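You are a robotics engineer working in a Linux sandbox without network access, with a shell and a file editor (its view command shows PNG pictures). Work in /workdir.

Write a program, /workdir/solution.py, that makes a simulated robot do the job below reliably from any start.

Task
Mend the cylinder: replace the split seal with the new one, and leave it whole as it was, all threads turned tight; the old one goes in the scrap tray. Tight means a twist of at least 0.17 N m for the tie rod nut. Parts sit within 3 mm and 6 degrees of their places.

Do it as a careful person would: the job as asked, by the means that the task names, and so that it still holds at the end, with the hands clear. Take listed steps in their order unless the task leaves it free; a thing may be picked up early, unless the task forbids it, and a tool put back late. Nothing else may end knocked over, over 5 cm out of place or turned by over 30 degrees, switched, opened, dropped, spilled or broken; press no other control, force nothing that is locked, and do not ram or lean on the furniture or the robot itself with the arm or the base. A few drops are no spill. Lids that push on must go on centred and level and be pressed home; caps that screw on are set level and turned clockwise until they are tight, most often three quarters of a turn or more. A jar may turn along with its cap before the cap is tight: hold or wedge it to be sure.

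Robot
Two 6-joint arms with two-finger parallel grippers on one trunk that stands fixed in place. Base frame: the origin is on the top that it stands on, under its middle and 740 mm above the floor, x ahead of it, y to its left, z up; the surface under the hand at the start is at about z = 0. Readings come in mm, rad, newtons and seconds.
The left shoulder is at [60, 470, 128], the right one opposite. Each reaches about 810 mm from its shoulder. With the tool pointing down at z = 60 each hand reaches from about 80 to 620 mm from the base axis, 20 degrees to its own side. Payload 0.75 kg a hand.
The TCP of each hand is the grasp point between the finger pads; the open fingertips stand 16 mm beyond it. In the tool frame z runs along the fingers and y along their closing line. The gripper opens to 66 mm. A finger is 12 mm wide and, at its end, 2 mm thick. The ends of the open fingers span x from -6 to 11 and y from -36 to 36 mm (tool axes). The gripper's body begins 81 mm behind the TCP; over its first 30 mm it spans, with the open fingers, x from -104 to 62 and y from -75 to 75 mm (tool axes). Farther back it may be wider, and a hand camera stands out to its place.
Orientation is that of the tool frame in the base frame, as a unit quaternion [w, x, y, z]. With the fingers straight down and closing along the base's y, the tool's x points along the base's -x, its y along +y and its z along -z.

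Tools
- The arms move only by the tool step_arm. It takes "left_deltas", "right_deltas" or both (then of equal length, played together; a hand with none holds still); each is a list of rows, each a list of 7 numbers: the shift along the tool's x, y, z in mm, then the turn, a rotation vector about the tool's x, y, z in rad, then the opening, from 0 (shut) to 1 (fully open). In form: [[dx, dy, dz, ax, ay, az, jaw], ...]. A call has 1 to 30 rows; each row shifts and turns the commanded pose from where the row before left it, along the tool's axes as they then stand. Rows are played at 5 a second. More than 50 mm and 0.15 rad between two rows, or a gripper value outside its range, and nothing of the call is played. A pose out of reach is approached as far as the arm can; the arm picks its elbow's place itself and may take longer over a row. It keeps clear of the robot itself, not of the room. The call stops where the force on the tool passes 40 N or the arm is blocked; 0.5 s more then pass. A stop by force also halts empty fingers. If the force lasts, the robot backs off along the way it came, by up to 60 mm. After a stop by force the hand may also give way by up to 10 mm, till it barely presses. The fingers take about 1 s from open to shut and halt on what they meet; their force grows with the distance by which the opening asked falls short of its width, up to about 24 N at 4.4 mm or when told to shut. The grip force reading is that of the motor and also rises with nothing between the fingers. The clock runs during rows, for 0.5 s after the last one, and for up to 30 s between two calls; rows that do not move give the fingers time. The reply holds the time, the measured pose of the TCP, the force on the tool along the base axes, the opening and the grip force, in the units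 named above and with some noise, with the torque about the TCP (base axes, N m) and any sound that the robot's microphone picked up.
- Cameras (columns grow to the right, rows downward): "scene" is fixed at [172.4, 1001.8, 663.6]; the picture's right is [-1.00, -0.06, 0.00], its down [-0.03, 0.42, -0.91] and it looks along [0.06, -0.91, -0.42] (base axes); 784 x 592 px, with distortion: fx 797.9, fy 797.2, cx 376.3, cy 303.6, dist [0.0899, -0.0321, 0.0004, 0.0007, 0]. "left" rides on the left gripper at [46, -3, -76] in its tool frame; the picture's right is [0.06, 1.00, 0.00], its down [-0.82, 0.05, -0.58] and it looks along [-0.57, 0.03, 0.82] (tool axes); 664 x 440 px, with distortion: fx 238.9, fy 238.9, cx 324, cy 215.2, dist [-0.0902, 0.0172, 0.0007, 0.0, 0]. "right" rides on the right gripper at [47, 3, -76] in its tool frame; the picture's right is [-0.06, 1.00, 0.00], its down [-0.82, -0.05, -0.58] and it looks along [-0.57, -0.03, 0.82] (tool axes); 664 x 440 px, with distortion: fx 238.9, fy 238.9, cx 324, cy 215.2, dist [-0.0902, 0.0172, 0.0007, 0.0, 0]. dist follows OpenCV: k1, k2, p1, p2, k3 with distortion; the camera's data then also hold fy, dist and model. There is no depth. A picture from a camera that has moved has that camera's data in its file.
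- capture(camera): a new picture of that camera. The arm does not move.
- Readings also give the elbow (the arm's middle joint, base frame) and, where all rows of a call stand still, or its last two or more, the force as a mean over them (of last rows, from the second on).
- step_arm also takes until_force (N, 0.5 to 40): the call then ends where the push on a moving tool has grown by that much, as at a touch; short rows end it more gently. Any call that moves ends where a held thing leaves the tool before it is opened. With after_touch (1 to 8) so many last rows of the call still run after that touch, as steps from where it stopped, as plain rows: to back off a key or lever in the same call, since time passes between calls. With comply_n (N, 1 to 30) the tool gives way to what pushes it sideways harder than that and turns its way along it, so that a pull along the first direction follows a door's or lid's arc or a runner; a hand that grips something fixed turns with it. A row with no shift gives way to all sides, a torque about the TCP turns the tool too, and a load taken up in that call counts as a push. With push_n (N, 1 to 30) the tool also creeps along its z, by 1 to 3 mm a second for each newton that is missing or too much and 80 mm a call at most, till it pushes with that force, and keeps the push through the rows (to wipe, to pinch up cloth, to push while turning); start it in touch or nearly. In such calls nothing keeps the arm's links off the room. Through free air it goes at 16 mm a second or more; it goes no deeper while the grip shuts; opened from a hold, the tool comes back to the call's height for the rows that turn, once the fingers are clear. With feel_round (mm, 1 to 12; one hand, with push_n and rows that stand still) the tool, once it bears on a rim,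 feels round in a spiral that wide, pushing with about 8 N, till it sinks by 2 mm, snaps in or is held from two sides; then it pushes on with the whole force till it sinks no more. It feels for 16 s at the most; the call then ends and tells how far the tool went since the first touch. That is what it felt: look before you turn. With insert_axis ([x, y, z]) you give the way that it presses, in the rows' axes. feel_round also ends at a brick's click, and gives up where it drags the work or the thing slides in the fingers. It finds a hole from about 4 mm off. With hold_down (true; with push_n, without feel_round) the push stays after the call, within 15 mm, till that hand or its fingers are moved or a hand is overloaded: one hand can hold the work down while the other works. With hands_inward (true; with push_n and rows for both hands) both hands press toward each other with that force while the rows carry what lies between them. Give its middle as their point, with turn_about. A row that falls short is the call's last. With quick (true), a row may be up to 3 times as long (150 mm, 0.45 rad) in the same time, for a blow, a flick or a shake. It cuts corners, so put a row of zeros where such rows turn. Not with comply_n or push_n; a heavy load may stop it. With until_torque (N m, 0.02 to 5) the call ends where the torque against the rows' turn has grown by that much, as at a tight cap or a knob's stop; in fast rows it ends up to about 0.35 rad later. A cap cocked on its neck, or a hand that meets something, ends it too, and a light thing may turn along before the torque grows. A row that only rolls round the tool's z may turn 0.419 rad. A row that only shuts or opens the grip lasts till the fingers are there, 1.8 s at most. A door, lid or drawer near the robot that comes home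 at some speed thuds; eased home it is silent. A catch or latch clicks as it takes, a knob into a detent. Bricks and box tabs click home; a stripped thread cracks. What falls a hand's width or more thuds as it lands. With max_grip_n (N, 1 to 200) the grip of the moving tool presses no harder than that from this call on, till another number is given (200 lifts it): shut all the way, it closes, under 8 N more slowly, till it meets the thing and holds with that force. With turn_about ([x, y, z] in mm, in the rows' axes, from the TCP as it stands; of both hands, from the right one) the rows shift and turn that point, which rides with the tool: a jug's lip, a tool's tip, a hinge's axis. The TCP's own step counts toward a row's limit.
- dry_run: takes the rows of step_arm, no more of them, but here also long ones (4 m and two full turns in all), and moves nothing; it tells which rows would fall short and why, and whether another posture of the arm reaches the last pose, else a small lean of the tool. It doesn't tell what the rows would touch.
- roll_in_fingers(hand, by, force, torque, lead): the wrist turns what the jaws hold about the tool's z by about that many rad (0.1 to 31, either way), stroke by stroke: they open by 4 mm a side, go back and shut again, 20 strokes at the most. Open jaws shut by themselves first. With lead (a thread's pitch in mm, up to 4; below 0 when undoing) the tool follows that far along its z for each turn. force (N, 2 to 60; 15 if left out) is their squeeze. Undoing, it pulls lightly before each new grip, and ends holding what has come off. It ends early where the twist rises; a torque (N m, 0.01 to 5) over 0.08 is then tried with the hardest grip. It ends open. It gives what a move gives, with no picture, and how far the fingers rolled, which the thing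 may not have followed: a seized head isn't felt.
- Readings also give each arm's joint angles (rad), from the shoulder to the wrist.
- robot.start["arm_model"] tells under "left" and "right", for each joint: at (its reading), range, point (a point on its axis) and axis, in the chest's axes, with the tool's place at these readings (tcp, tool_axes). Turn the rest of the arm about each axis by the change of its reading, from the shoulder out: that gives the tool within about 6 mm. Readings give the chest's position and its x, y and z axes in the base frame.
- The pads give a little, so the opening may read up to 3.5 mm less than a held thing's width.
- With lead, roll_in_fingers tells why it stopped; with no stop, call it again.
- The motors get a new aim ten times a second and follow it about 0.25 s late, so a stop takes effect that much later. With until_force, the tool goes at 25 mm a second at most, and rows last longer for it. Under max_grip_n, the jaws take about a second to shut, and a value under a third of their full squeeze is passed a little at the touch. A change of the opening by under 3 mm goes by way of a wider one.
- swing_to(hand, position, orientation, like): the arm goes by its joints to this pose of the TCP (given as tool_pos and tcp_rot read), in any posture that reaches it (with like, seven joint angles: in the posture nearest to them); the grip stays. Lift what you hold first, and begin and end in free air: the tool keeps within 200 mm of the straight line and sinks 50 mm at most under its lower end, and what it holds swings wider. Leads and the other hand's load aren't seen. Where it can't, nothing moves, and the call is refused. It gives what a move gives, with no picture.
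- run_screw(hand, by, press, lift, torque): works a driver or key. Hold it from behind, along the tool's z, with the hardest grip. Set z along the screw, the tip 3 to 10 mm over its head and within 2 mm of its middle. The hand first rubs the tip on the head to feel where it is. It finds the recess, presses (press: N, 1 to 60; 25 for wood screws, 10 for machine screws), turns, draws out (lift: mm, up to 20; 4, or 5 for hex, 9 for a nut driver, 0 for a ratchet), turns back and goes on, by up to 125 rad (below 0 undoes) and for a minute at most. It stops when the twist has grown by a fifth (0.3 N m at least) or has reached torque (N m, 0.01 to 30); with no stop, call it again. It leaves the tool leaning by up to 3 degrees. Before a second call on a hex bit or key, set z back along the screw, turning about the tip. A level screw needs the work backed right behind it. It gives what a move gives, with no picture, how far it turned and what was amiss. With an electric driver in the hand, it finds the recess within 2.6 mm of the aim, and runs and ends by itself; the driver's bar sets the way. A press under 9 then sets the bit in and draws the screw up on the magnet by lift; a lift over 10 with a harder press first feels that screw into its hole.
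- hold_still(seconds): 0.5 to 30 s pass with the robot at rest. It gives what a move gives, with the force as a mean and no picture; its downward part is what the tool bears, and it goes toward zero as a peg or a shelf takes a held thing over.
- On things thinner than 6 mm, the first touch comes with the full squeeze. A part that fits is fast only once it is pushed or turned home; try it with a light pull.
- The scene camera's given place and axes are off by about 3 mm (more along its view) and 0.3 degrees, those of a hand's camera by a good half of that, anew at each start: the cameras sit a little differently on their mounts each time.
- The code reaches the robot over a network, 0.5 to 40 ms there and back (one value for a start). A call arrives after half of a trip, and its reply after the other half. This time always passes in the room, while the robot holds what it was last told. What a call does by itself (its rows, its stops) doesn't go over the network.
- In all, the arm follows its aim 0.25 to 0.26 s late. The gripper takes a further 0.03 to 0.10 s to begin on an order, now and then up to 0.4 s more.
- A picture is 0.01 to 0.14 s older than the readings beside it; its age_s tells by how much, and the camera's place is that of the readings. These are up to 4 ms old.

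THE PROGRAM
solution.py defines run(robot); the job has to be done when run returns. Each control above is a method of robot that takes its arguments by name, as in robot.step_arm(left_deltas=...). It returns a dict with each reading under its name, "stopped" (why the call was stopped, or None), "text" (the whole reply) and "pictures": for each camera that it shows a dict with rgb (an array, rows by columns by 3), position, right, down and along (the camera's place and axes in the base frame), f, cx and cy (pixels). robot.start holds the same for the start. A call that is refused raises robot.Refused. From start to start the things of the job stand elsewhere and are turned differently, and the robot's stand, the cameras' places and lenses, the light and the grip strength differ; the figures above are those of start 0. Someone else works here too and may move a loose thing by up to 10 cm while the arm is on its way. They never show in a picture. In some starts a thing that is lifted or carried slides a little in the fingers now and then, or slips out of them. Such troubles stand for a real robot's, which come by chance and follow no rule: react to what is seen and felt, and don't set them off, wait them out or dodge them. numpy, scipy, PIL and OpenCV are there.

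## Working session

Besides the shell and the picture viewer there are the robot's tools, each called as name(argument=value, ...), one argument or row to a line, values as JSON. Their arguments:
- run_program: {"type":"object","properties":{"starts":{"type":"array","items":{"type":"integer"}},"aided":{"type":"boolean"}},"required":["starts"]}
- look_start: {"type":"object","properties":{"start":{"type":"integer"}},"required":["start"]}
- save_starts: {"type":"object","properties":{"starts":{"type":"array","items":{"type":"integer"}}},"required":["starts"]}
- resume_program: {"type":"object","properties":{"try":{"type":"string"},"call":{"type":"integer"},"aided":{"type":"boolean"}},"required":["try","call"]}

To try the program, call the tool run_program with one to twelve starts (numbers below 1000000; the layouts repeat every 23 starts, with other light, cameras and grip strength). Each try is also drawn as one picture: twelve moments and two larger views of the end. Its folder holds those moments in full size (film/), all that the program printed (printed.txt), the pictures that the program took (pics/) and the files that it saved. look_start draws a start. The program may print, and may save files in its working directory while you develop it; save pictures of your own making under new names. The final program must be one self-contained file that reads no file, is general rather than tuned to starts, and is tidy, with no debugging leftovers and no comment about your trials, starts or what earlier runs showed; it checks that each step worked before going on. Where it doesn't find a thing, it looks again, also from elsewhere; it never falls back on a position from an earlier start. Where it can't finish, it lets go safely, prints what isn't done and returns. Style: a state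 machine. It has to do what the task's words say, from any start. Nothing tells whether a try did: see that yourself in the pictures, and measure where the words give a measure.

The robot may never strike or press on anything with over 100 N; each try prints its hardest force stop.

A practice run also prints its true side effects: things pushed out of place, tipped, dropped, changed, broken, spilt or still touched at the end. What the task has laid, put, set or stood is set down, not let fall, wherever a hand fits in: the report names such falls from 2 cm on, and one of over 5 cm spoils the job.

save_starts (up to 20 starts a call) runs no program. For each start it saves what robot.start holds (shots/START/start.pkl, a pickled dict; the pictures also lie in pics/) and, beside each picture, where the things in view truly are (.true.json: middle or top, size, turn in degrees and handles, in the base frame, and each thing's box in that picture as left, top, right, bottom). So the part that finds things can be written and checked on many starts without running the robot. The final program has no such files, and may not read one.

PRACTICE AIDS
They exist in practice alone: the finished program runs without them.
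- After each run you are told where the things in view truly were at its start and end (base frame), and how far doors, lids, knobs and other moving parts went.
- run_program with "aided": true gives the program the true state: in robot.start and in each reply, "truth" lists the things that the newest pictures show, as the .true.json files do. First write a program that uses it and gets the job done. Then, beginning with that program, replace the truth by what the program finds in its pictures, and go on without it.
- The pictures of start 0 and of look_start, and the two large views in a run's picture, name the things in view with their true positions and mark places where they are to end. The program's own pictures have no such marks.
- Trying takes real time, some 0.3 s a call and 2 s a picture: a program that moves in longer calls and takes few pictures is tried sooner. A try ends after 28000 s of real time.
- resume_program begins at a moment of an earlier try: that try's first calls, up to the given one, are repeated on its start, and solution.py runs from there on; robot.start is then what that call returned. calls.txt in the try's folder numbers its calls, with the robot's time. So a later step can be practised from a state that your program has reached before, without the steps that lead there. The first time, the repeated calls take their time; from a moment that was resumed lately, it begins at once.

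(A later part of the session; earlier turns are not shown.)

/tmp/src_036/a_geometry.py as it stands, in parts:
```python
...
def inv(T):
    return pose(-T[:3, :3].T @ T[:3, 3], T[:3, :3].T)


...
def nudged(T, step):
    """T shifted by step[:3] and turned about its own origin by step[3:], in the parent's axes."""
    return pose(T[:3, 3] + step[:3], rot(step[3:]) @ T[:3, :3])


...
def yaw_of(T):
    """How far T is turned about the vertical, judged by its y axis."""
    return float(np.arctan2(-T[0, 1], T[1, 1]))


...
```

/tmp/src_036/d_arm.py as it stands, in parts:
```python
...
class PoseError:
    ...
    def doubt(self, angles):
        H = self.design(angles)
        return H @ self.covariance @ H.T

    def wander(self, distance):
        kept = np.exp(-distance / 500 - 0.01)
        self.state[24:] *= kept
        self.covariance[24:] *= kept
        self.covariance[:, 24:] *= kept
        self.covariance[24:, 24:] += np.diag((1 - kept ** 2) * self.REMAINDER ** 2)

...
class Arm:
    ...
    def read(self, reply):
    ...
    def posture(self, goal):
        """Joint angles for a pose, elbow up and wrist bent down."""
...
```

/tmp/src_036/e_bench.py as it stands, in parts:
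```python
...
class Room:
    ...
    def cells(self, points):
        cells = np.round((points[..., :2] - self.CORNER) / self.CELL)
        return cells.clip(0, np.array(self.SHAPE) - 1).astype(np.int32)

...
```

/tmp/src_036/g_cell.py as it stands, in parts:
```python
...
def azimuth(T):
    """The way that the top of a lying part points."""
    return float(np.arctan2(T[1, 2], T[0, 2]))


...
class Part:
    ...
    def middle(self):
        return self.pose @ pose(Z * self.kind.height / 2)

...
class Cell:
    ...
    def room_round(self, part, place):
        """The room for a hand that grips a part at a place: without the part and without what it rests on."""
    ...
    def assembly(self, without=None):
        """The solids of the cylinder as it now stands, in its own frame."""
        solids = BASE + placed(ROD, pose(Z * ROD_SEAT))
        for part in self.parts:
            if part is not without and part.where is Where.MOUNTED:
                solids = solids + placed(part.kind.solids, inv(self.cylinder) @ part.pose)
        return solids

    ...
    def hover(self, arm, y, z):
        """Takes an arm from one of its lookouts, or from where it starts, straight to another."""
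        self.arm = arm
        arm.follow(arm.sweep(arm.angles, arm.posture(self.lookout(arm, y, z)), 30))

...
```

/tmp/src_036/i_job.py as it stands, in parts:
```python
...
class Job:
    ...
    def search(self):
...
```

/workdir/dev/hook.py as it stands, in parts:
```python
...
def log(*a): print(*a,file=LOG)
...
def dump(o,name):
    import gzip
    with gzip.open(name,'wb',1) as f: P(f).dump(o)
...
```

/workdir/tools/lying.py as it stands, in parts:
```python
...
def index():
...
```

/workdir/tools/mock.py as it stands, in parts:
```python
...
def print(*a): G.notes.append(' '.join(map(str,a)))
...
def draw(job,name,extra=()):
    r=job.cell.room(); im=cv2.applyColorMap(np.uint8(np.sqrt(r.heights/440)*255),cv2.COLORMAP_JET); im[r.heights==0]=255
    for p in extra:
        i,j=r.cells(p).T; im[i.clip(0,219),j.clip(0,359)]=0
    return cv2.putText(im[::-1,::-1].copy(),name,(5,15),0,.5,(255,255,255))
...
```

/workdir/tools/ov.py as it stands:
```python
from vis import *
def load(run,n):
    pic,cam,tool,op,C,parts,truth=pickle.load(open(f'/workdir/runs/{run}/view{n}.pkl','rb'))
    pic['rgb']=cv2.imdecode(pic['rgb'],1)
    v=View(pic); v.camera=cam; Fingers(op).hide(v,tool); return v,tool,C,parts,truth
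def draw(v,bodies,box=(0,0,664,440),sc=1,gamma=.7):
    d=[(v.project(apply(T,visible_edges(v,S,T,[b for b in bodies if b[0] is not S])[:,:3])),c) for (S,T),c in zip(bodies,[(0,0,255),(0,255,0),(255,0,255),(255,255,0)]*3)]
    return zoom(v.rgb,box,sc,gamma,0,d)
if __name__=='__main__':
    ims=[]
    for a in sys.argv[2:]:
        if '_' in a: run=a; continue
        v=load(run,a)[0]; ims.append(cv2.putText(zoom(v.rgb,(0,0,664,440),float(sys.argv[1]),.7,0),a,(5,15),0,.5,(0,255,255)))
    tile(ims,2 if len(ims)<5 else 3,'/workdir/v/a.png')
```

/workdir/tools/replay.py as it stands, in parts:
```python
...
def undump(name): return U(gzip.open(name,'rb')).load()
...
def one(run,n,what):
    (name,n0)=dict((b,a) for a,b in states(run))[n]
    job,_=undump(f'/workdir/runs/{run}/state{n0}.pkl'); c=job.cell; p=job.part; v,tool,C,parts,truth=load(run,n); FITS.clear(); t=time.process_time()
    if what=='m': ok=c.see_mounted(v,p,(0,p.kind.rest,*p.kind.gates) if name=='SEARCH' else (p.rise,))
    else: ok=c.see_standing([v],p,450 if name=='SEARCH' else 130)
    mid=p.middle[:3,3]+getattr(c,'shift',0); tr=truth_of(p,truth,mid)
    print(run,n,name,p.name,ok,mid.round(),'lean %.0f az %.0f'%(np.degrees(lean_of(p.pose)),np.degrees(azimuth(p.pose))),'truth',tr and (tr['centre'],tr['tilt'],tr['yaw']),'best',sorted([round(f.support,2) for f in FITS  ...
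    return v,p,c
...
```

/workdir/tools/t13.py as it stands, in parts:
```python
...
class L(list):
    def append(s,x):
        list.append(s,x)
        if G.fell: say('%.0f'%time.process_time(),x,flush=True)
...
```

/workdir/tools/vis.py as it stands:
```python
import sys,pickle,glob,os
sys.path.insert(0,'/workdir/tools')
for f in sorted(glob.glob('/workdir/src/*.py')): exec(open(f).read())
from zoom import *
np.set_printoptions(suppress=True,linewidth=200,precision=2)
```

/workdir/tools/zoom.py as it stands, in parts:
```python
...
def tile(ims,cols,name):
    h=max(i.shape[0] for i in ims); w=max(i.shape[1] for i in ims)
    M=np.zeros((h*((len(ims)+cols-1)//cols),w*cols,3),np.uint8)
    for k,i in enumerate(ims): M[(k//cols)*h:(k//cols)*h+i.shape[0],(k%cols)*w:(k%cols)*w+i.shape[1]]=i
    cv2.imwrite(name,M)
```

View /workdir/runs/036_start168/film.png

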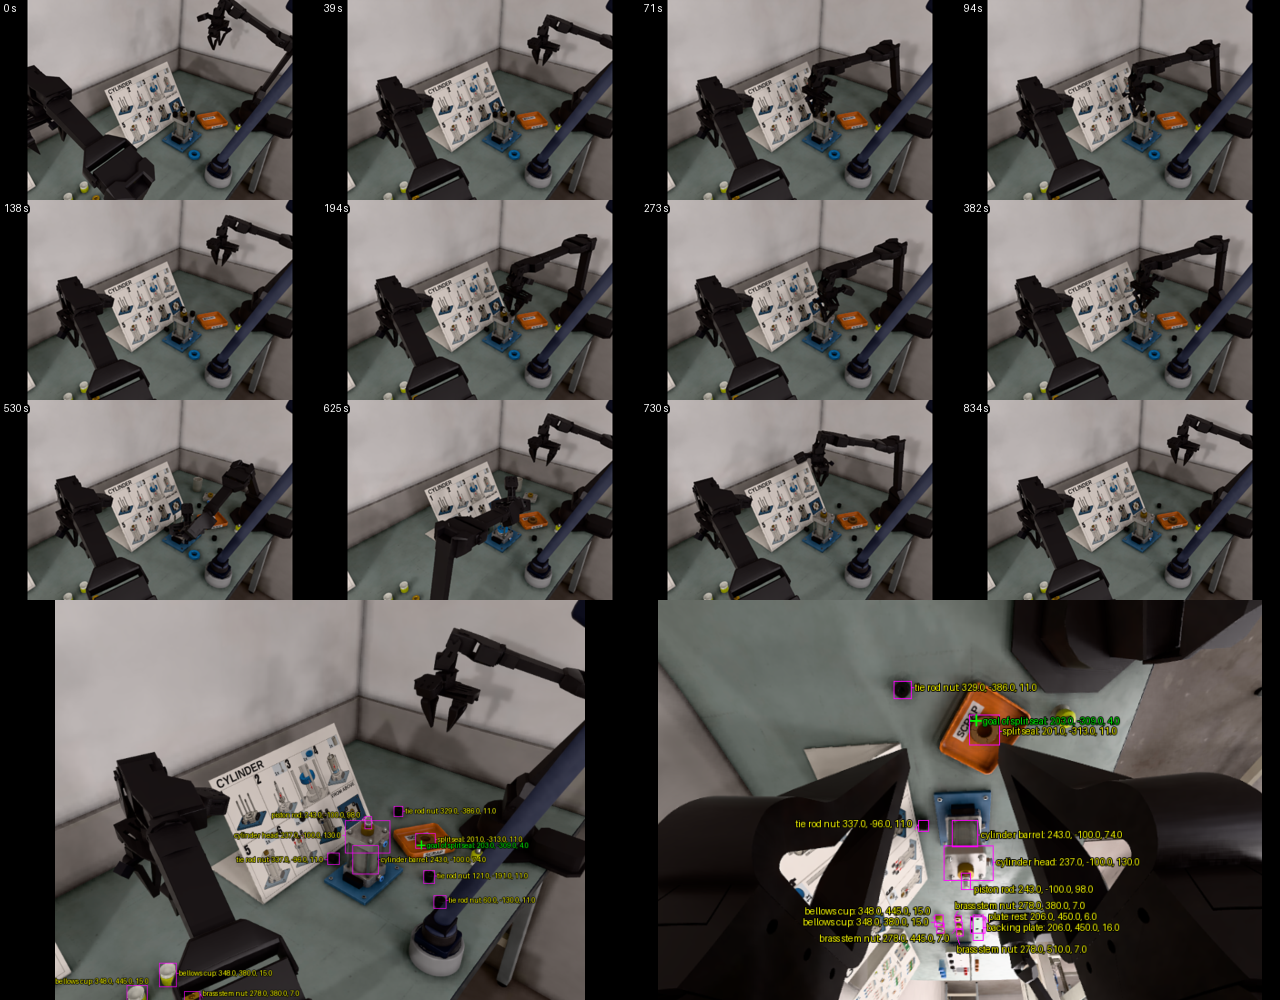

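```bash
cd /workdir/tools && python3 ov.py 1 036_start168 75 78 441 443 && cat > t60.py <<'E'
from replay import *
np.set_printoptions(suppress=True,linewidth=250,precision=1)
job,_=undump('/workdir/runs/036_start168/state436.pkl'); c=job.cell; p=job.part
print(c.cylinder[:3,3],c.shift,np.degrees(yaw_of(c.cylinder)),p.middle[:3,3],np.degrees(azimuth(p.pose)))
r=c.room_round(p,p.pose)
xs=np.arange(280,520,8)
print('     ',xs)
for y in range(-300,140,20):
    i,j=r.cells(np.c_[xs,np.full(len(xs),y)]).T; print('%5d'%y,r.heights[i,j].astype(int))
E
python3 t60.py; grep -o "leaflet[^;]*" /workdir/runs/*start7/*.txt 2>/dev/null | head -3; python3 - <<'E'
import pickle
for n in (75,78,441):
    t=pickle.load(open(f'/workdir/runs/036_start168/view{n}.pkl','rb'))[-1]
    print([x for x in t if 'leaf' in x['name']])
E
```

```text
[ 245.8 -108.1    0. ] [-2.8  8.1  0. ] -0.1572396326524657 [ 339.6 -103.6   11.1] 179.91545568960927
      [280 288 296 304 312 320 328 336 344 352 360 368 376 384 392 400 408 416 424 432 440 448 456 464 472 480 488 496 504 512]
 -300 [ 22   0   0   0   0   0   0   0   0   0  45  45  58  70  70  83 104 124 144 158 187 201 216 230 244 257 268 268 268 268]
 -280 [  0   0   0   0   0   0   0   0   0   0  51  65  70  76  90 120 135 148 162 176 189 203 216 230 244 257 268 268 268 268]
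 -260 [  0   0   0   0   0   0   0   0   0   0  53  67  80  94 108 121 135 148 162 176 189 203 216 230 244 257 268 268 268 268]
 -240 [  0   0   0   0   0   0   0   0   0   0  53  67  80  94 108 121 135 148 162 176 189 203 216 230 244 257 268 268 268 268]
 -220 [  0   0   0   0   0   0   0   0   0   0  53  67  80  94 108 121 135 148 162 176 189 203 216 230 244 257 268 268 268 268]
 -200 [  0   0   0   0   0   0   0   0   0   0  53  67  80  94 108 121 135 148 162 176 189 203 216 230 244 257 268 268 268  70]
 -180 [ 13  13  13  13   0   0   0   0   0   0  53  67  80  94 108 121 135 148 162 176 189 203 216 230 244 257 268 268 268 268]
 -160 [ 34  13  13  13   0   0   0   0   0   0  53  67  80  94 108 121 135 148 162 176 189 203 216 230 244 257 268 268 268 268]
 -140 [150 150  13  13   0   0   0   0   0   0  53  67  80  94 108 121 135 148 162 176 189 203 216 230 244 257 268 268 268 268]
 -120 [150 150 150  13   0   0   0   0   0   0  53  67  80  94 108 121 135 148 162 176 189 203 216 230 244 257 268 268 268 268]
 -100 [150 150 150  13   0   0   0   0   0   0  53  67  80  94 108 121 135 148 162 176 189 203 216 230 244 257 268 268 268 268]
  -80 [150 150  13  13   0   0   0   0   0   0  45  51  65  87 108 121 135 148 162 176 189 203 216 230 244 257 268 268 268 268]
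  -60 [ 34  13  13  13   0   0   0   0   0   0  25  25  25  53  67  85 119 133 155 176 189 203 216 230 244 257 268 268 268 268]
  -40 [ 13  13  13  13   0   0   0   0   0   0  25  25  25  46  60  74  94 108 121 135 153 187 201 223 244 257 268 268 268 268]
  -20 [  0   0   0   0   0   0   0   0   0   0  25  25  25  46  65  79  92 106 155 169 182 196 210 223 237 250 264 268 268 268]
    0 [  0   0   0   0   0   0   0   0   0   0  46  60  74  87 101 114 128 142 155 169 182 196 210 223 237 250 264 268 268 268]
   20 [  0   0   0   0   0   0   0   0   0   0  45  45  45  51  65  79 128 142 155 169 182 196 210 223 237 250 264 268 268 268]
   40 [  0   0   0   0   0   0   0   0   0   0  25  25  25  46  60  74  92 106 119 133 147 196 210 223 237 250 264 268 268 268]
   60 [  0   0   0   0   0   0   0   0   0   0  25  25  25  46  60  74  87 106 119 133 147 160 174 187 201 215 264 268 268 268]
   80 [  0   0   0   0   0   0   0   0   0   0  45  45  45  51  65  79  92 106 119 133 147 160 174 187 201 215 228 242 255 268]
  100 [  0   0   0   0   0   0   0   0   0   0  45  45  45  51  65  79  92 106 119 133 147 160 174 187 201 215  70  70  70  70]
  120 [  0   0   0   0   0   0   0   0   0   0   0  25  45  45  51  72  92 106 119 133 147 160 174 187 201 100  70  70  70  70]
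[{'name': 'leaflet', 'centre': [449.0, -85.0, 133.0], 'size': [420.0, 193.0, 265.0], 'yaw': -91.0, 'tilt': 0, 'foot_top_z': [0.0, 265.0]}]
[{'name': 'leaflet', 'centre': [449.0, -85.0, 133.0], 'size': [420.0, 193.0, 265.0], 'yaw': -91.0, 'tilt': 0, 'foot_top_z': [0.0, 265.0]}]
[{'name': 'leaflet', 'centre': [449.0, -85.0, 133.0], 'size': [420.0, 193.0, 265.0], 'yaw': -91.0, 'tilt': 0, 'foot_top_z': [0.0, 265.0]}]
```

View /workdir/v/a.png

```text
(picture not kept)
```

```bash
cd /workdir/tools && cat > t61.py <<'E'
import glob,re,numpy as np
rows={}
for f in sorted(glob.glob('/workdir/runs/02[349]_*/log.txt')+glob.glob('/workdir/runs/03[126]_*/log.txt')):
    L=open(f).read().split('\n'); st=None; rod=None
    for k,l in enumerate(L):
        if l.startswith('  cylinder') and '[([' in l: rod=np.array(eval(l[l.index('[([')::])[0][0])
        if l.startswith('=='): st=l.split()[1:4]
        if st and st[0]=='FIT' and l.startswith('  move') and L[k+1].startswith('  sight') and 'load' in L[k+1] and not L[k+2].startswith('  settle'):
            load=np.array(re.search(r'load \[([^\]]*)\]',L[k+1]).group(1).split(),float); name='nut' if 'nut' in st else 'seal' if 'seal' in st else st[1]
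            d=load[:2]-rod
            if name=='nut': d=abs(d)-28
            seat=dict(nut=139,seal=50,barrel=34,head=110)[name]
            if load[2]-seat<12: rows.setdefault(name,[]).append((np.hypot(*d),load[2]-seat,load[4],f.split('/')[-2],L[k+1].split()[1]))
for n,r in rows.items():
    a=np.array([x[:3] for x in r]); print(n,len(a)); print(np.percentile(a,[1,10,50,90,97,99,100],axis=0).round(1).T)
    print([(round(x[0],1),round(x[1],1),x[3],x[4]) for x in sorted(r,key=lambda x:-x[0])[:5]]); print([(round(x[0],1),round(x[1],1),x[3],x[4]) for x in sorted(r,key=lambda x:-x[1])[:8]])
E
python3 t61.py | sed 's/np.float64//g'; cat > t62.py <<'E'
from replay import *
ims=[]
for n0,n in ((348,351),(348,353),(401,404),(454,459)):
    job,_=undump(f'/workdir/runs/036_start166/state{n0}.pkl'); c=job.cell; v,tool,C,parts,truth=load('036_start166',n)
    T=[p[2] for p in parts if p[1]=='HELD'][0]
    ims.append(draw(v,[(c.assembly(),C),(c.held.kind.solids,T)]))
tile(ims,2,'/workdir/v/a.png')
E
python3 t62.py
```

```text
seal 52
[[ 0.7  1.1  1.6  2.5  3.2  3.6  3.7]
 [-1.8 -0.2  0.   0.2  0.8  1.8  2.5]
 [ 0.1  0.2  0.5  1.1  4.5  6.8  8.9]]
[((3.7), (2.5), '031_start145', '374'), ((3.5), (0.2), '032_start148', '381'), ((2.9), (-0.1), '036_start163', '372'), ((2.6), (0.2), '024_start78', '352'), ((2.6), (-0.2), '024_start71', '365')]
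[((3.7), (2.5), '031_start145', '374'), ((1.3), (1.2), '024_start75', '395'), ((1.3), (0.4), '023_start4', '359'), ((2.1), (0.2), '024_start69', '360'), ((2.6), (0.2), '024_start78', '352'), ((3.5), (0.2), '032_start148', '381'), ((0.5), (0.2), '036_start161', '409'), ((1.1), (0.2), '036_start172', '371')]
barrel 53
[[ 0.1  0.1  0.3  0.5  0.6  0.7  0.7]
 [-0.6 -0.5 -0.2  0.2  0.2  0.6  1. ]
 [ 0.   0.2  0.3  0.8  1.1  1.3  1.5]]
[((0.7), (1.0), '024_start80', '408'), ((0.6), (-0.3), '029_start124', '405'), ((0.6), (-0.3), '036_start163', '416'), ((0.5), (-0.3), '031_start140', '382'), ((0.5), (-0.5), '029_start116', '384')]
[((0.7), (1.0), '024_start80', '408'), ((0.1), (0.2), '023_start10', '481'), ((0.3), (0.2), '029_start115', '421'), ((0.5), (0.2), '029_start123', '404'), ((0.1), (0.2), '029_start125', '420'), ((0.1), (0.2), '036_start171', '420'), ((0.3), (0.1), '023_start7', '448'), ((0.3), (0.0), '024_start51', '400')]
head 53
[[ 0.1  0.2  0.5  0.8  0.9  1.1  1.3]
 [-0.8 -0.7 -0.4  0.2  0.4  1.6  2.8]
 [ 0.1  0.1  0.3  1.   1.4  1.6  1.7]]
[((1.3), (-0.6), '024_start75', '497'), ((0.9), (-0.3), '024_start70', '425'), ((0.9), (-0.5), '036_start170', '423'), ((0.9), (0.4), '036_start161', '479'), ((0.8), (-0.8), '029_start122', '415')]
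[((0.2), (2.8), '024_start80', '445'), ((0.6), (0.4), '024_start69', '441'), ((0.5), (0.4), '032_start148', '458'), ((0.9), (0.4), '036_start161', '479'), ((0.1), (0.3), '024_start79', '488'), ((0.7), (0.2), '024_start72', '425'), ((0.6), (0.1), '023_start49', '428'), ((0.4), (0.1), '024_start73', '451')]
nut 218
[[ 0.   0.1  0.4  0.9  1.3  2.2  4.2]
 [-0.6  0.   0.7  1.6  2.4  3.   3.9]
 [ 0.4  0.6  1.1  3.4  4.9  5.4  8.1]]
[((4.2), (3.0), '036_start162', '553'), ((3.3), (3.9), '024_start70', '525'), ((2.4), (3.4), '024_start80', '637'), ((1.5), (2.9), '023_start10', '717'), ((1.4), (1.7), '029_start122', '511')]
[((3.3), (3.9), '024_start70', '525'), ((2.4), (3.4), '024_start80', '637'), ((4.2), (3.0), '036_start162', '553'), ((1.5), (2.9), '023_start10', '717'), ((0.8), (2.9), '024_start72', '641'), ((0.4), (2.5), '024_start72', '454'), ((0.2), (2.5), '029_start126', '458'), ((0.6), (2.4), '036_start166', '554')]
```

View /workdir/v/a.png

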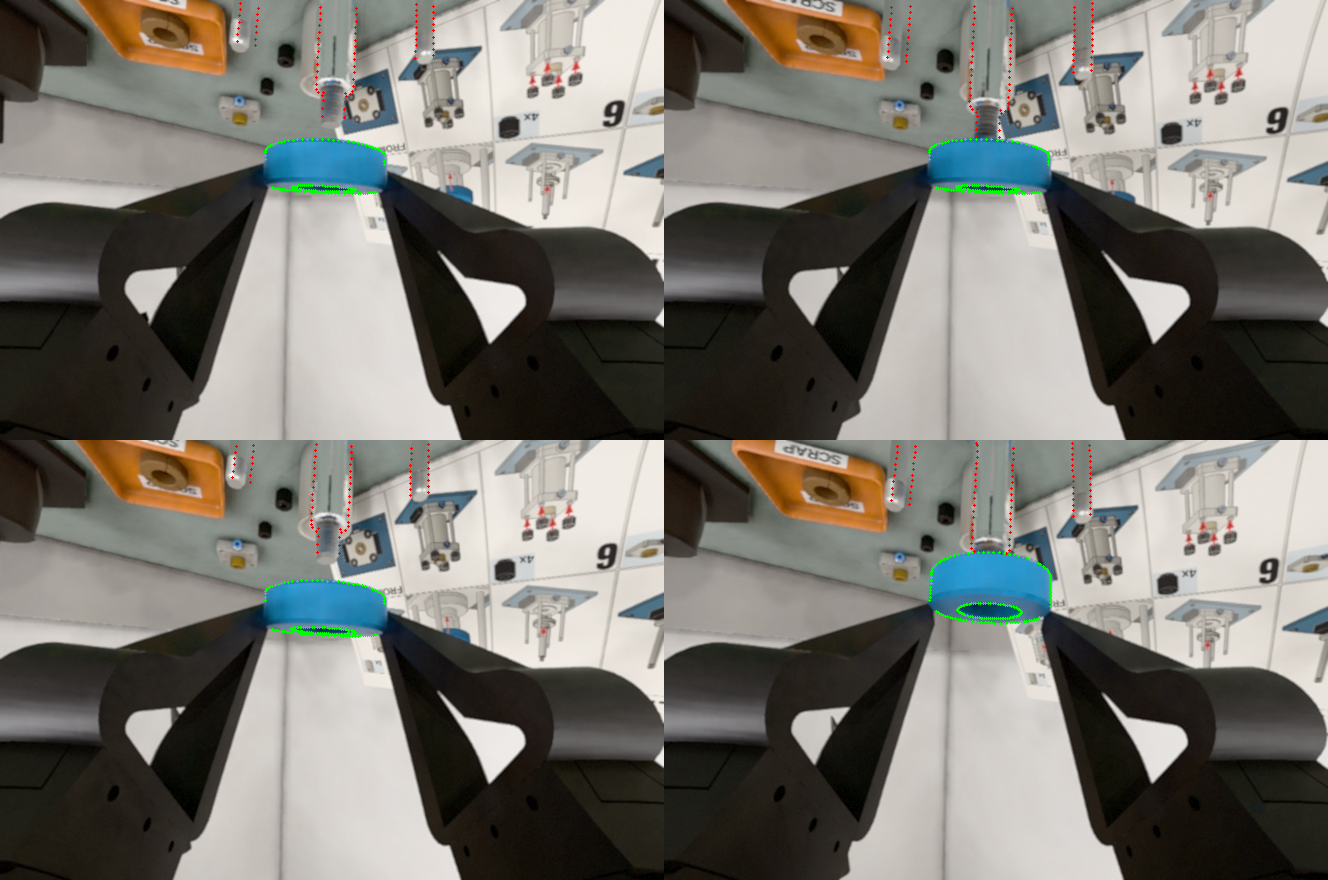

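```bash
cd /workdir && sed -n '/^class Fit/,$p' src/b_vision.py; sed -n '/^def visible_edges/,/^class Fit/p' src/b_vision.py; cat src/c_models.py; sed -n 196,216p runs/036_start166/log.txt | cut -c1-250
```

```text
class Fit:
    """The pose of a body as its outline in a view tells it.

    guess and spread (three lengths and three angles, or their covariance) say what is known before; the search
    reaches as many pixels from the guess. support is the share of the outline that the picture confirms."""

    def __init__(self, view, solids, guess, spread, others=(), search=8):
        self.view, self.solids, self.others = view, solids, others
        spread = np.asarray(spread, float)
        self.guess, self.prior = guess, np.linalg.inv(spread if spread.ndim == 2 else np.diag(spread ** 2))
        self.pose, self.support, self.count, self.information = guess, 0.0, 0, self.prior
        self.shift(search)
        for reach in (5, 4, 3, 2, 2):
            self.refine(reach)

    def advance(self, J, residuals, weights):
        information = (J.T * weights) @ J + self.prior
        pull = J.T @ (weights * residuals) + self.prior @ difference(self.guess, self.pose)
        return np.linalg.solve(information, pull), information

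    def shift(self, reach):
        view = self.view
        rows = visible_edges(view, self.solids, self.pose, self.others)
        if len(rows) >= 8:
            shift = best_shift(view, rows, self.pose, reach)
            J = pixel_jacobian(view, rows, self.pose, edge_pixels(view, rows, self.pose)[0]).reshape(-1, 6)
            step, _ = self.advance(J, np.tile(shift, len(rows)), np.full(len(J), 4 / len(rows)))
            self.pose = nudged(self.pose, step)

    def refine(self, reach):
        view = self.view
        rows = visible_edges(view, self.solids, self.pose, self.others)
        self.support, self.count = 0.0, len(rows)
        if not self.count:
            return
        here, normals, distance, weight = match_edges(view, rows, self.pose, reach)
        J = (pixel_jacobian(view, rows, self.pose, here) * normals[..., None]).sum(1)
        step = np.zeros(6)
        for scale in np.linspace(0.5, 0.25, 5) * reach:
            trust = weight / (1 + ((distance - J @ step) / scale) ** 2) ** 1.5
            step, self.information = self.advance(J, distance, trust)
        self.pose = nudged(self.pose, step)
        self.support = float(np.mean((abs(distance - J @ step) < 1.0) & (weight > 0.06)))
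def visible_edges(view, solids, T, others):
    """The edge points of a body that the view shows, as rows in the frame of its pose T."""
    eye = view.camera[:3, 3]
    local_eye = apply(inv(T), eye)
    spacing = np.linalg.norm(local_eye) * 3.0 / view.focal[0]
    rows = np.vstack([solid.outline(local_eye, spacing) for solid in solids])
    points = apply(T, rows[:, :3])
    in_camera = apply(inv(view.camera), points)
    keep = (in_camera[:, 2] > 15) & view.shows(view.pixels(in_camera))
    rows, points = rows[keep], points[keep]
    return rows[~covered(eye, points, [(solids, T), *others])]


def edge_pixels(view, rows, T):
    """Pixels of edge points, and the edges' outward normals in the picture."""
    to_camera = inv(view.camera) @ T
    here, ahead, outside = (view.pixels(apply(to_camera, rows[:, :3] + offset))
                            for offset in (0, 0.2 * rows[:, 3:6], 0.2 * rows[:, 6:9]))
    normals = unit(ahead - here)[:, ::-1] * [1, -1]
    return here, normals * np.where(((outside - here) * normals).sum(1) < 0, -1, 1)[:, None]


def saturate(strength):
    return strength / (strength + 0.05)


def best_shift(view, rows, T, reach):
    """The shift in the picture that lays the edges best on the picture's."""
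    rows = rows[::max(1, len(rows) // 250)]
    here, normals = edge_pixels(view, rows, T)
    steps = np.arange(-reach, reach + 0.1, 1.5)
    shifts = np.stack(np.meshgrid(steps, steps), -1).reshape(-1, 2)
    scores = saturate(view.edge_strength(here[:, None] + shifts, normals, rows[:, 9])).mean(0)
    scores *= 1 - 0.15 * (shifts ** 2).sum(1) / reach ** 2
    return shifts[scores.argmax()]


def match_edges(view, rows, T, reach):
    """For each edge point: its pixel, its normal, the distance to the picture's edge and a weight."""
    here, normals = edge_pixels(view, rows, T)
    offsets = np.arange(-reach - 0.5, reach + 0.6, 0.5)
    line = here[:, None] + normals[:, None] * offsets[:, None]
    sideways = normals[:, None, ::-1] * [1, -1]
    profile = sum(view.edge_strength(line + k * sideways, normals, rows[:, 9]) for k in (-1, 0, 1)) / 3
    middle = profile[:, 1:-1]
    peaks = (middle >= profile[:, :-2]) & (middle > profile[:, 2:])
    merit = peaks * np.sqrt(middle) * np.exp(-0.8 * (offsets[1:-1] / reach) ** 2)
    index, best = np.arange(len(rows)), merit.argmax(1) + 1
    before, peak, after = (profile[index, best + k] for k in (-1, 0, 1))
    distance = offsets[best] + 0.25 * ((before - after) / np.minimum(before - 2 * peak + after, -1e-9)).clip(-1, 1)
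    return here, normals, distance, (merit.max(1) > 0) * saturate(peak) ** 2


def pixel_jacobian(view, rows, T, here):
    """How the points' pixels move with a nudge of T."""
    to_camera = inv(view.camera)
    sizes = np.array([0.1] * 3 + [0.001] * 3)
    return np.stack([(view.pixels(apply(to_camera @ nudged(T, step), rows[:, :3])) - here) / size
                     for step, size in zip(np.diag(sizes), sizes)], -1)


class Fit:
# --------------------------------------------------------------------------------------
# The shapes of the fingers and of the parts
# --------------------------------------------------------------------------------------

# One finger in the tool's frame, y counted outward from the opening: ridge, tip and back edge.
RIDGE, TIP_OUTER, TIP_NEAR, TIP_FAR, BACK = np.array(
    [[18.8, 22.5, -35], [8.4, 1.25, 15.9], [8.1, 0.1, 15.9], [-1.35, -0.05, 15.4], [-22.85, 5.8, -45]])


class Fingers:
    """Both fingers at a given opening, as a solid that Fit can use."""

    def __init__(self, opening):
        self.sides = [(np.array([1, sign, 1]), sign * opening / 2 * Y) for sign in (-1, 1)]

    def outline(self, eye, spacing):
        lines = ((RIDGE, TIP_OUTER, X + Y + Z), (TIP_NEAR, TIP_FAR, Z - Y), (TIP_FAR, BACK, -X - Y))
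        return np.vstack([line_points(a * flip + offset, b * flip + offset, spacing, out * flip, DARK)[1:-1]
                          for flip, offset in self.sides for a, b, out in lines])

    def crossing(self, eye, ways):
        return np.zeros(len(ways)), np.zeros(len(ways))

    def hide(self, view, tool):
        """Marks the part of the view that the fingers cover."""
        shoulder = 0.75 * RIDGE + 0.25 * TIP_OUTER
        corners = np.array([shoulder + 90 * Y, shoulder, TIP_OUTER, TIP_NEAR, TIP_FAR, BACK,
                            BACK + [-7, 2, -20], BACK + [-7, 130, -20]])
        border = np.linspace(corners, np.roll(corners, -1, 0), 8, endpoint=False, axis=1).reshape(-1, 3)
        view.hidden[:] = 0
        for flip, offset in self.sides:
            polygon = view.project(apply(tool, border * flip + offset))
            cv2.fillPoly(view.hidden, [np.round(polygon).astype(np.int32)], 1)
        view.hidden = cv2.dilate(view.hidden, np.ones((5, 5), np.uint8))


def box(half_x, half_y, chamfer=0.0, at=(0, 0)):
    """Corners of a rectangle, anticlockwise, perhaps with its corners cut off."""
    a, b, c = half_x, half_y, chamfer
    half = [(a, c - b), (a, b - c), (a - c, b), (c - a, b)] if chamfer else [(a, -b), (a, b)]
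    return np.array(half + [(-x, -y) for x, y in half]) + at


TIE_RODS = np.array([(28, 28), (-28, 28), (-28, -28), (28, -28)], float)

# The fixed base, in its own frame: z = 0 is the bench, the axis of the cylinder is x = y = 0.
BASE = ([Prism(box(59.5, 79.4), 0, 10.2, BLUE), Prism(box(38.2, 38.2, 5.4), 10, 34, ANY, "tsc")]
        + [Round(5, 10, 12.5, YELLOW, at=(48 * i, 68 * j)) for i in (-1, 1) for j in (-1, 1)]
        + [Prism(box(24.1, 7.7, at=(0, 45.7 * j)), 10, 27.5, DARK) for j in (-1, 1)]
        + [Round(3.75, 34, 141.5, ANY, "s", at=corner) for corner in TIE_RODS])

# The loose parts, each with z = 0 at its foot.
ROD_SEAT = 22.0
ROD = [Round(24.35, 12, 28, ANY, "s"), Round(10.5, 28, 43, ANY, ""), Round(8, 43, 136.8, ANY, "st"),
       Round(4.7, 136.8, 151, ANY, "s")]
NEW_SEAL, OLD_SEAL = ([Round(24.05, 0.5, 12.6, kind, bore=13), Round(22.8, 12.6, 14, kind, "th", bore=13)]
                      for kind in (BLUE, YELLOW))
BARREL = [Round(28.2, 0, 79.3, ANY, "tbsch", bore=24.9)]
HEAD = ([Prism(box(38, 38, 5), 4.6, 22.5, ANY, "tbsc"), Round(14.55, 22.5, 39.5, YELLOW, "tbsh", bore=9.2)]
        + [Round(4.8, 22, 22.5, ANY, "h", at=corner, bore=4.75) for corner in TIE_RODS])
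NUT = [Silhouette([Round(11.05, 4.4, 21.8, DARK), Round(7.75, 0.2, 4.4, DARK, "bs")])]
NUT_FACE = [Round(10.25, 22, 22.05, ANY, "b"), Round(5.5, 22, 22.05, DARK, "tb"), Round(4.15, 22, 22.05, DARK, "tb")]
  travel r 326 328 [128.7  35.8  49. ] heading 24 q [1.44, 0.64, 1.23, -0.02, 1.28, 1.04] miss [ 0.4 -0.6 -0.4]
  sight 329 r 0.85/223 1.00/37 fix [0. 0. 0. 0. 0. 0.] at [129.1  35.2  48.6] load [126.9  34.1  25.  -65.4   0.4] slid [ 0.1  0.  -0.2 -0.2  0.2  0. ] [([128.0, 35.0], [23.0, 38.0], -170.0, 1)]
  move 330 z 18.9 miss [-0.5  1.5  6.1  0.7  0.   0.1] F [ 0.6 -0.5 10. ]
  sight 334 r 0.89/53 fix [-0.1  0.1 -0.2  0.   0.1  0.1] at [127.8  37.3  63.6]
  standing new seal True 0.70/227 [125.9  36.5   1.7 -65.5   0. ] [([127.0, 37.0], [0.0, 14.0], -171.0, 0)] None
== FETCH new seal call 334 t 572.3 cpu 31
  travel r 334 335 [ 241.6 -390.2  300. ] heading 90 q [0.39, -0.52, 1.81, 0.02, 1.83, -1.15] miss [-2.  -4.1  0.8]
  travel l 336 337 [132.3  40.2  73.4] heading -150 q [1.02, 0.44, 1.83, 1.08, 1.21, -2.17] miss [ 0.3  1.4 -6.9]
  sight 338 l 0.83/130 fix [-0.5 -0.1 -0.1  0.1 -0.  -0.5] at [132.2  41.5  66.4]
  standing new seal True 0.80/209 [127.   39.1   0.7 -65.5   0. ] [([127.0, 37.0], [0.0, 14.0], -171.0, 0)] None
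  sight 340 l 0.68/103 fix [ 0.1 -0.  -0.1  0.1  0.   0. ] at [135.3  43.3  34.7]
  standing new seal True 0.89/206 [125.8  38.3   0.3 -65.5   0. ] [([127.0, 37.0], [0.0, 14.0], -171.0, 0)] None
  settle True 1 [ 0.2  0.1 -2.4 -0.2 -0.  -0. ]
  move 342 z 20.0 miss [-1.   0.4 -0.9  0.2 -0.   0.2] F [ 1.1 -0.5  3.6]
  settle True 2 [ 0.3  0.5 -1.1 -0.4  0.3  0.2]
  take 346 47.5 25.0 [ 1.7  0.  10.9]
== LIFT new seal call 346 t 594.8 cpu 31
  sight 348 l 0.80/173 0.73/140 fix [ 0.   0.5 -0.1  0.   0.  -0. ] at [133.2  43.   54.3] load [126.1  39.5  35.9 -65.5   0.8] slid [ 0.1 -0.3 -0.2 -0.   0.1  0.1] [([128.0, 37.0], [35.0, 50.0], -170.0, 1)]
== FIT new seal call 348 t 596.5 cpu 32
  travel l 348 350 [237.6 -94.2 210.4] heading -45 q [1.44, 0.36, 1.44, -0.9, 0.69, 1.2] miss [-1.5  0.7 -2. ]
  sight 351 l 0.86/174 0.59/73 fix [-2.4 -0.3  0.3 -0.3  0.5 -0.2] at [233.7 -93.8 208.7] load [239.3 -99.9 188.4  39.3   0.5] slid [ 1.4 -0.1  1.3  0.   0.4 -0.2] [([242.0, -101.0], [186.0, 201.0], -66.0, 1)]
```

```bash
cd /workdir/tools && cat > t63.py <<'E'
import glob,re,numpy as np
out=[]
for f in sorted(glob.glob('/workdir/runs/02[349]_*/log.txt')+glob.glob('/workdir/runs/03[126]_*/log.txt')):
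    L=open(f).read().split('\n'); st=None; n=0
    for k,l in enumerate(L):
        if l.startswith('=='):
            if st and st[:2]==['FIT','new'] and n==0: out.append(f.split('/')[-2][2:]+' '+side+' '+' | '.join(cur)); n=1
            st=l.split()[1:4]; cur=[]
        if st and st[:2]==['FIT','new'] and l.startswith('  sight') and 'load' in l and len(cur)<3:
            load=np.array(re.search(r'load \[([^\]]*)\]',l).group(1).split(),float); side=l.split()[2]
            try: t=eval(l[l.index('[(['):])[0]; e=np.r_[t[0],sum(t[1])/2-7]-load[:3]
            except ValueError: e=np.zeros(3)
            cur.append(l.split(' fix')[0].split()[-1]+' %+.0f %+.0f %+.0f'%tuple(e))
print('\n'.join(out))
E
python3 t63.py
```

```text
3_start10 r 0.73/51 -0 -0 +0 | 0.84/76 -0 -0 +0 | 0.90/320 +1 -1 +0
3_start11 r 0.83/64 -0 -1 -0 | 0.86/83 -0 -1 -0 | 0.89/315 +1 -2 +0
3_start29 l 0.88/65 -0 +0 +0 | 0.87/95 -1 +1 +0 | 0.90/320 -1 +1 +0
3_start4 r 0.89/61 -0 +0 -1 | 0.86/91 -0 -0 -0 | 0.90/345 +1 -2 +0
3_start46 r 0.74/65 -0 -0 +0 | 0.83/94 +0 -1 +0 | 0.89/317 +1 -1 +0
3_start48 l 0.76/62 -1 +1 -0 | 0.78/83 -1 +0 -0 | 0.81/312 -1 +2 +0
3_start49 r 0.83/69 +0 -0 -0 | 0.79/82 +0 -1 -0 | 0.93/329 +1 -2 +0
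3_start54 r 0.64/58 -1 +1 -0 | 0.64/104 -0 +0 +0 | 0.80/333 -1 +0 -0
3_start55 r 0.78/69 -0 +0 -0 | 0.81/88 -0 +0 +0 | 0.76/340 -1 +1 +0
3_start6 r 0.87/77 -0 +0 +0 | 0.84/97 -0 -0 -0 | 0.88/334 -1 +1 +0
3_start7 r 0.79/48 +0 +0 -0 | 0.93/84 -0 +0 +0 | 0.85/304 -1 +1 +0
4_start51 r 0.76/63 -0 +1 -0 | 0.82/87 +0 +1 +0 | 0.79/295 -0 +1 +0
4_start69 r 0.59/69 +0 -1 -1 | 0.68/100 +1 -1 -0 | 0.81/309 +1 -2 -0
4_start70 r 0.75/63 -0 +0 -0 | 0.64/94 -1 -1 -0 | 0.78/357 -1 +0 +0
4_start71 l 0.73/64 -1 +0 -0 | 0.83/88 -0 -0 -0 | 0.78/320 -1 +1 +0
4_start72 r 0.90/70 -0 -1 +0 | 0.80/87 +1 -1 +0 | 0.91/344 +1 -1 +0
4_start73 r 0.68/62 -1 -1 -0 | 0.82/89 +0 -0 -1 | 0.93/305 +1 -1 -0
4_start75 l 0.72/75 -1 +1 +0 | 0.73/95 -1 +1 +0 | 0.77/330 -1 +1 +0
4_start76 l 0.83/64 -0 +1 +0 | 0.87/91 -1 +0 -0 | 0.86/331 -2 +1 +0
4_start77 r 0.68/63 -0 +0 -0 | 0.67/79 -1 +0 +0 | 0.78/282 -1 +2 -0
4_start78 r 0.71/63 -1 -0 -0 | 0.73/88 +0 +0 -0 | 0.84/306 -1 +1 +0
4_start79 r 0.63/73 +0 -1 +0 | 0.67/102 +0 -0 +0 | 0.81/339 +1 -2 +0
4_start80 r 0.85/53 -0 -0 -0 | 0.85/82 -0 -1 -1 | 0.88/326 +0 -1 +0
9_start115 r 0.64/72 -0 -1 +0 | 0.57/83 -0 -1 -1 | 0.83/311 +1 -2 +0
9_start116 r 0.69/61 -0 +0 +0 | 0.79/85 -0 +0 -0 | 0.76/349 -1 +1 +0
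9_start117 l 0.77/77 +0 -0 -0 | 0.83/92 +0 +0 -1 | 0.81/344 -1 +1 -0
9_start118 r 0.87/60 -0 -0 -1 | 0.85/82 -0 -1 -0 | 0.88/337 +1 -1 +0
9_start120 r 0.83/60 +1 -2 -0
9_start121 r 0.90/81 +0 +0 -0 | 0.82/101 +0 +1 -0 | 0.87/332 +0 +0 +0
9_start122 l 0.92/63 -1 +1 -0 | 0.84/87 -0 +1 -0 | 0.86/332 -1 +1 +0
9_start123 r 0.60/77 -1 +1 +0 | 0.72/92 -1 +2 +0 | 0.78/319 -1 +1 +0
9_start124 r 0.75/57 -1 +0 -0 | 0.78/93 +0 -0 +0 | 0.76/309 -1 +1 +1
9_start125 r 0.83/60 +0 -1 -0 | 0.83/81 -0 -0 +0 | 0.90/313 +0 -1 -0
9_start126 r 0.63/57 +0 -1 -0 | 0.76/89 +0 -1 -0 | 0.84/315 +1 -2 +0
1_start140 l 0.85/72 -0 +0 -1 | 0.81/86 -0 +0 -0 | 0.81/322 -1 +1 -0
1_start141 r 0.65/63 +0 -1 -0 | 0.76/85 +0 -1 -0 | 0.87/297 +0 -2 +0
1_start145 l 0.83/69 -0 +1 -0 | 0.89/90 -0 -0 -0 | 0.81/317 -1 +1 -0
2_start146 r 0.66/71 -0 +0 -0 | 0.70/90 -0 +0 -0 | 0.85/305 -1 +0 -0
2_start147 r 0.80/60 -1 +1 -0 | 0.88/93 +0 -1 +0 | 0.81/308 -1 -0 +0
2_start148 r 0.83/76 +0 -1 -0 | 0.79/89 -0 -2 -0 | 0.86/308 +1 -1 +0
2_start149 r 0.87/62 -0 -0 -0 | 0.87/92 -1 +0 -0 | 0.90/361 +2 -2 -0
6_start161 r 0.70/70 +0 +0 -0 | 0.77/79 +0 -1 -0 | 0.91/331 +0 -1 +0
6_start162 r 0.77/71 -0 -0 -0 | 0.76/95 -0 +0 -0 | 0.79/364 -1 +0 +0
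6_start163 l 0.78/74 -0 +0 -0 | 0.81/91 +0 -0 -0 | 0.82/324 -1 +0 -0
6_start164 r 0.80/83 -0 -1 +0 | 0.73/94 +0 -1 -0 | 0.88/363 +2 -2 -0
6_start165 r 0.74/68 -1 -0 -0 | 0.78/95 -0 +0 -1 | 0.88/313 +1 -2 -0
6_start166 l 0.59/73 +3 -1 -2 | 0.39/92 +3 -1 -2
6_start167 r 0.79/53 -0 +0 -0 | 0.88/82 -0 +0 -0 | 0.82/281 -0 +1 -0
6_start168 l 0.64/56 +0 -0 -0 | 0.80/76 +0 +1 -0 | 0.81/296 -1 +1 +0
6_start169 r 0.72/65 -0 +1 -0 | 0.73/95 -0 +0 +0 | 0.85/318 -1 +2 +0
6_start170 r 0.75/59 -0 +0 -0 | 0.82/90 +1 -0 -0 | 0.84/315 -0 +0 -0
6_start171 r 0.76/70 +1 -0 -0 | 0.83/95 +0 -0 +0 | 0.82/315 +1 -1 +0
6_start172 r 0.80/65 +0 -0 -0 | 0.71/89 +0 -0 -0 | 0.92/322 +1 -1 +0
```

```bash
cd /workdir/tools && cat > t64.py <<'E'
"""Collects the first hover view of each seal fit with the filter's prior."""
from replay import *
import glob
cases=[]
for f in sorted(glob.glob('/workdir/runs/02[349]_*/log.txt')+glob.glob('/workdir/runs/03[126]_*/log.txt')):
    run=f.split('/')[-2]; L=open(f).read().split('\n'); st=None
    for k,l in enumerate(L):
        if l.startswith('=='): w=l.split(); st=w[1:3]; n0=int(w[w.index('call')+1]); first=True
        if st==['FIT','new'] and l.startswith('  sight') and first and '[([' in l:
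            first=False
            try: job,_=undump(f'/workdir/runs/{run}/state{n0}.pkl')
            except Exception as e: print(run,e); continue
            c=job.cell; a=c.arm; n=int(l.split()[1]); v,tool,C,parts,truth=load(run,n)
            fix=np.array(re.search(r'fix \[([^\]]*)\]',l).group(1).split(),float)/[1,1,1,57.3,57.3,57.3]
            pre=nudged(tool,-fix); q=a.posture(pre); a.error.wander(abs(q-a.angles)@[400,400,300,200,200,60])
            T=[p[2] for p in parts if p[1]=='HELD'][0]; inh=inv(tool)@T
            t=eval(l[l.index('[(['):])[0]; true=np.r_[t[0],sum(t[1])/2-7]-c.shift
            cases.append(dict(run=run,n=n,pre=pre,doubt=a.error.doubt(q),mount=a.mount,inh=inh,true=true,C=C,n0=n0))
pickle.dump(cases,open('/tmp/hover.pkl','wb')); print(len(cases))
for c in cases:
    if '166' in c['run']: print(c['n'],np.sqrt(np.diag(c['doubt']))*[1,1,1,57.3,57.3,57.3],c['true']-(c['pre']@c['inh'])[:3,3])
e=np.array([c['true']-(c['pre']@c['inh'])[:3,3] for c in cases]); print('prior error',np.sqrt((e**2).mean(0)),abs(e).max(0)); print(np.mean([np.sqrt(np.diag(c['doubt'])) for c in cases],0)*[1,1,1,57.3,57.3,57.3])
E
python3 t64.py
```

```text
58
351 [1.85 1.64 2.01 0.52 0.65 0.62] [ 0.1  -1.49 -1.62]
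377 [1.17 1.15 1.17 0.44 0.55 0.54] [ 2.39 -1.68 -2.37]
404 [1.04 1.02 1.02 0.42 0.51 0.5 ] [ 2.62 -1.3  -2.47]
432 [1.04 1.01 1.02 0.41 0.5  0.5 ] [ 3.   -1.46 -1.88]
457 [1.03 1.01 1.03 0.41 0.5  0.49] [ 2.71 -1.5  -1.85]
prior error [0.92 0.74 0.84] [3.   1.71 2.66]
[1.09 1.03 1.14 0.4  0.44 0.41]
```

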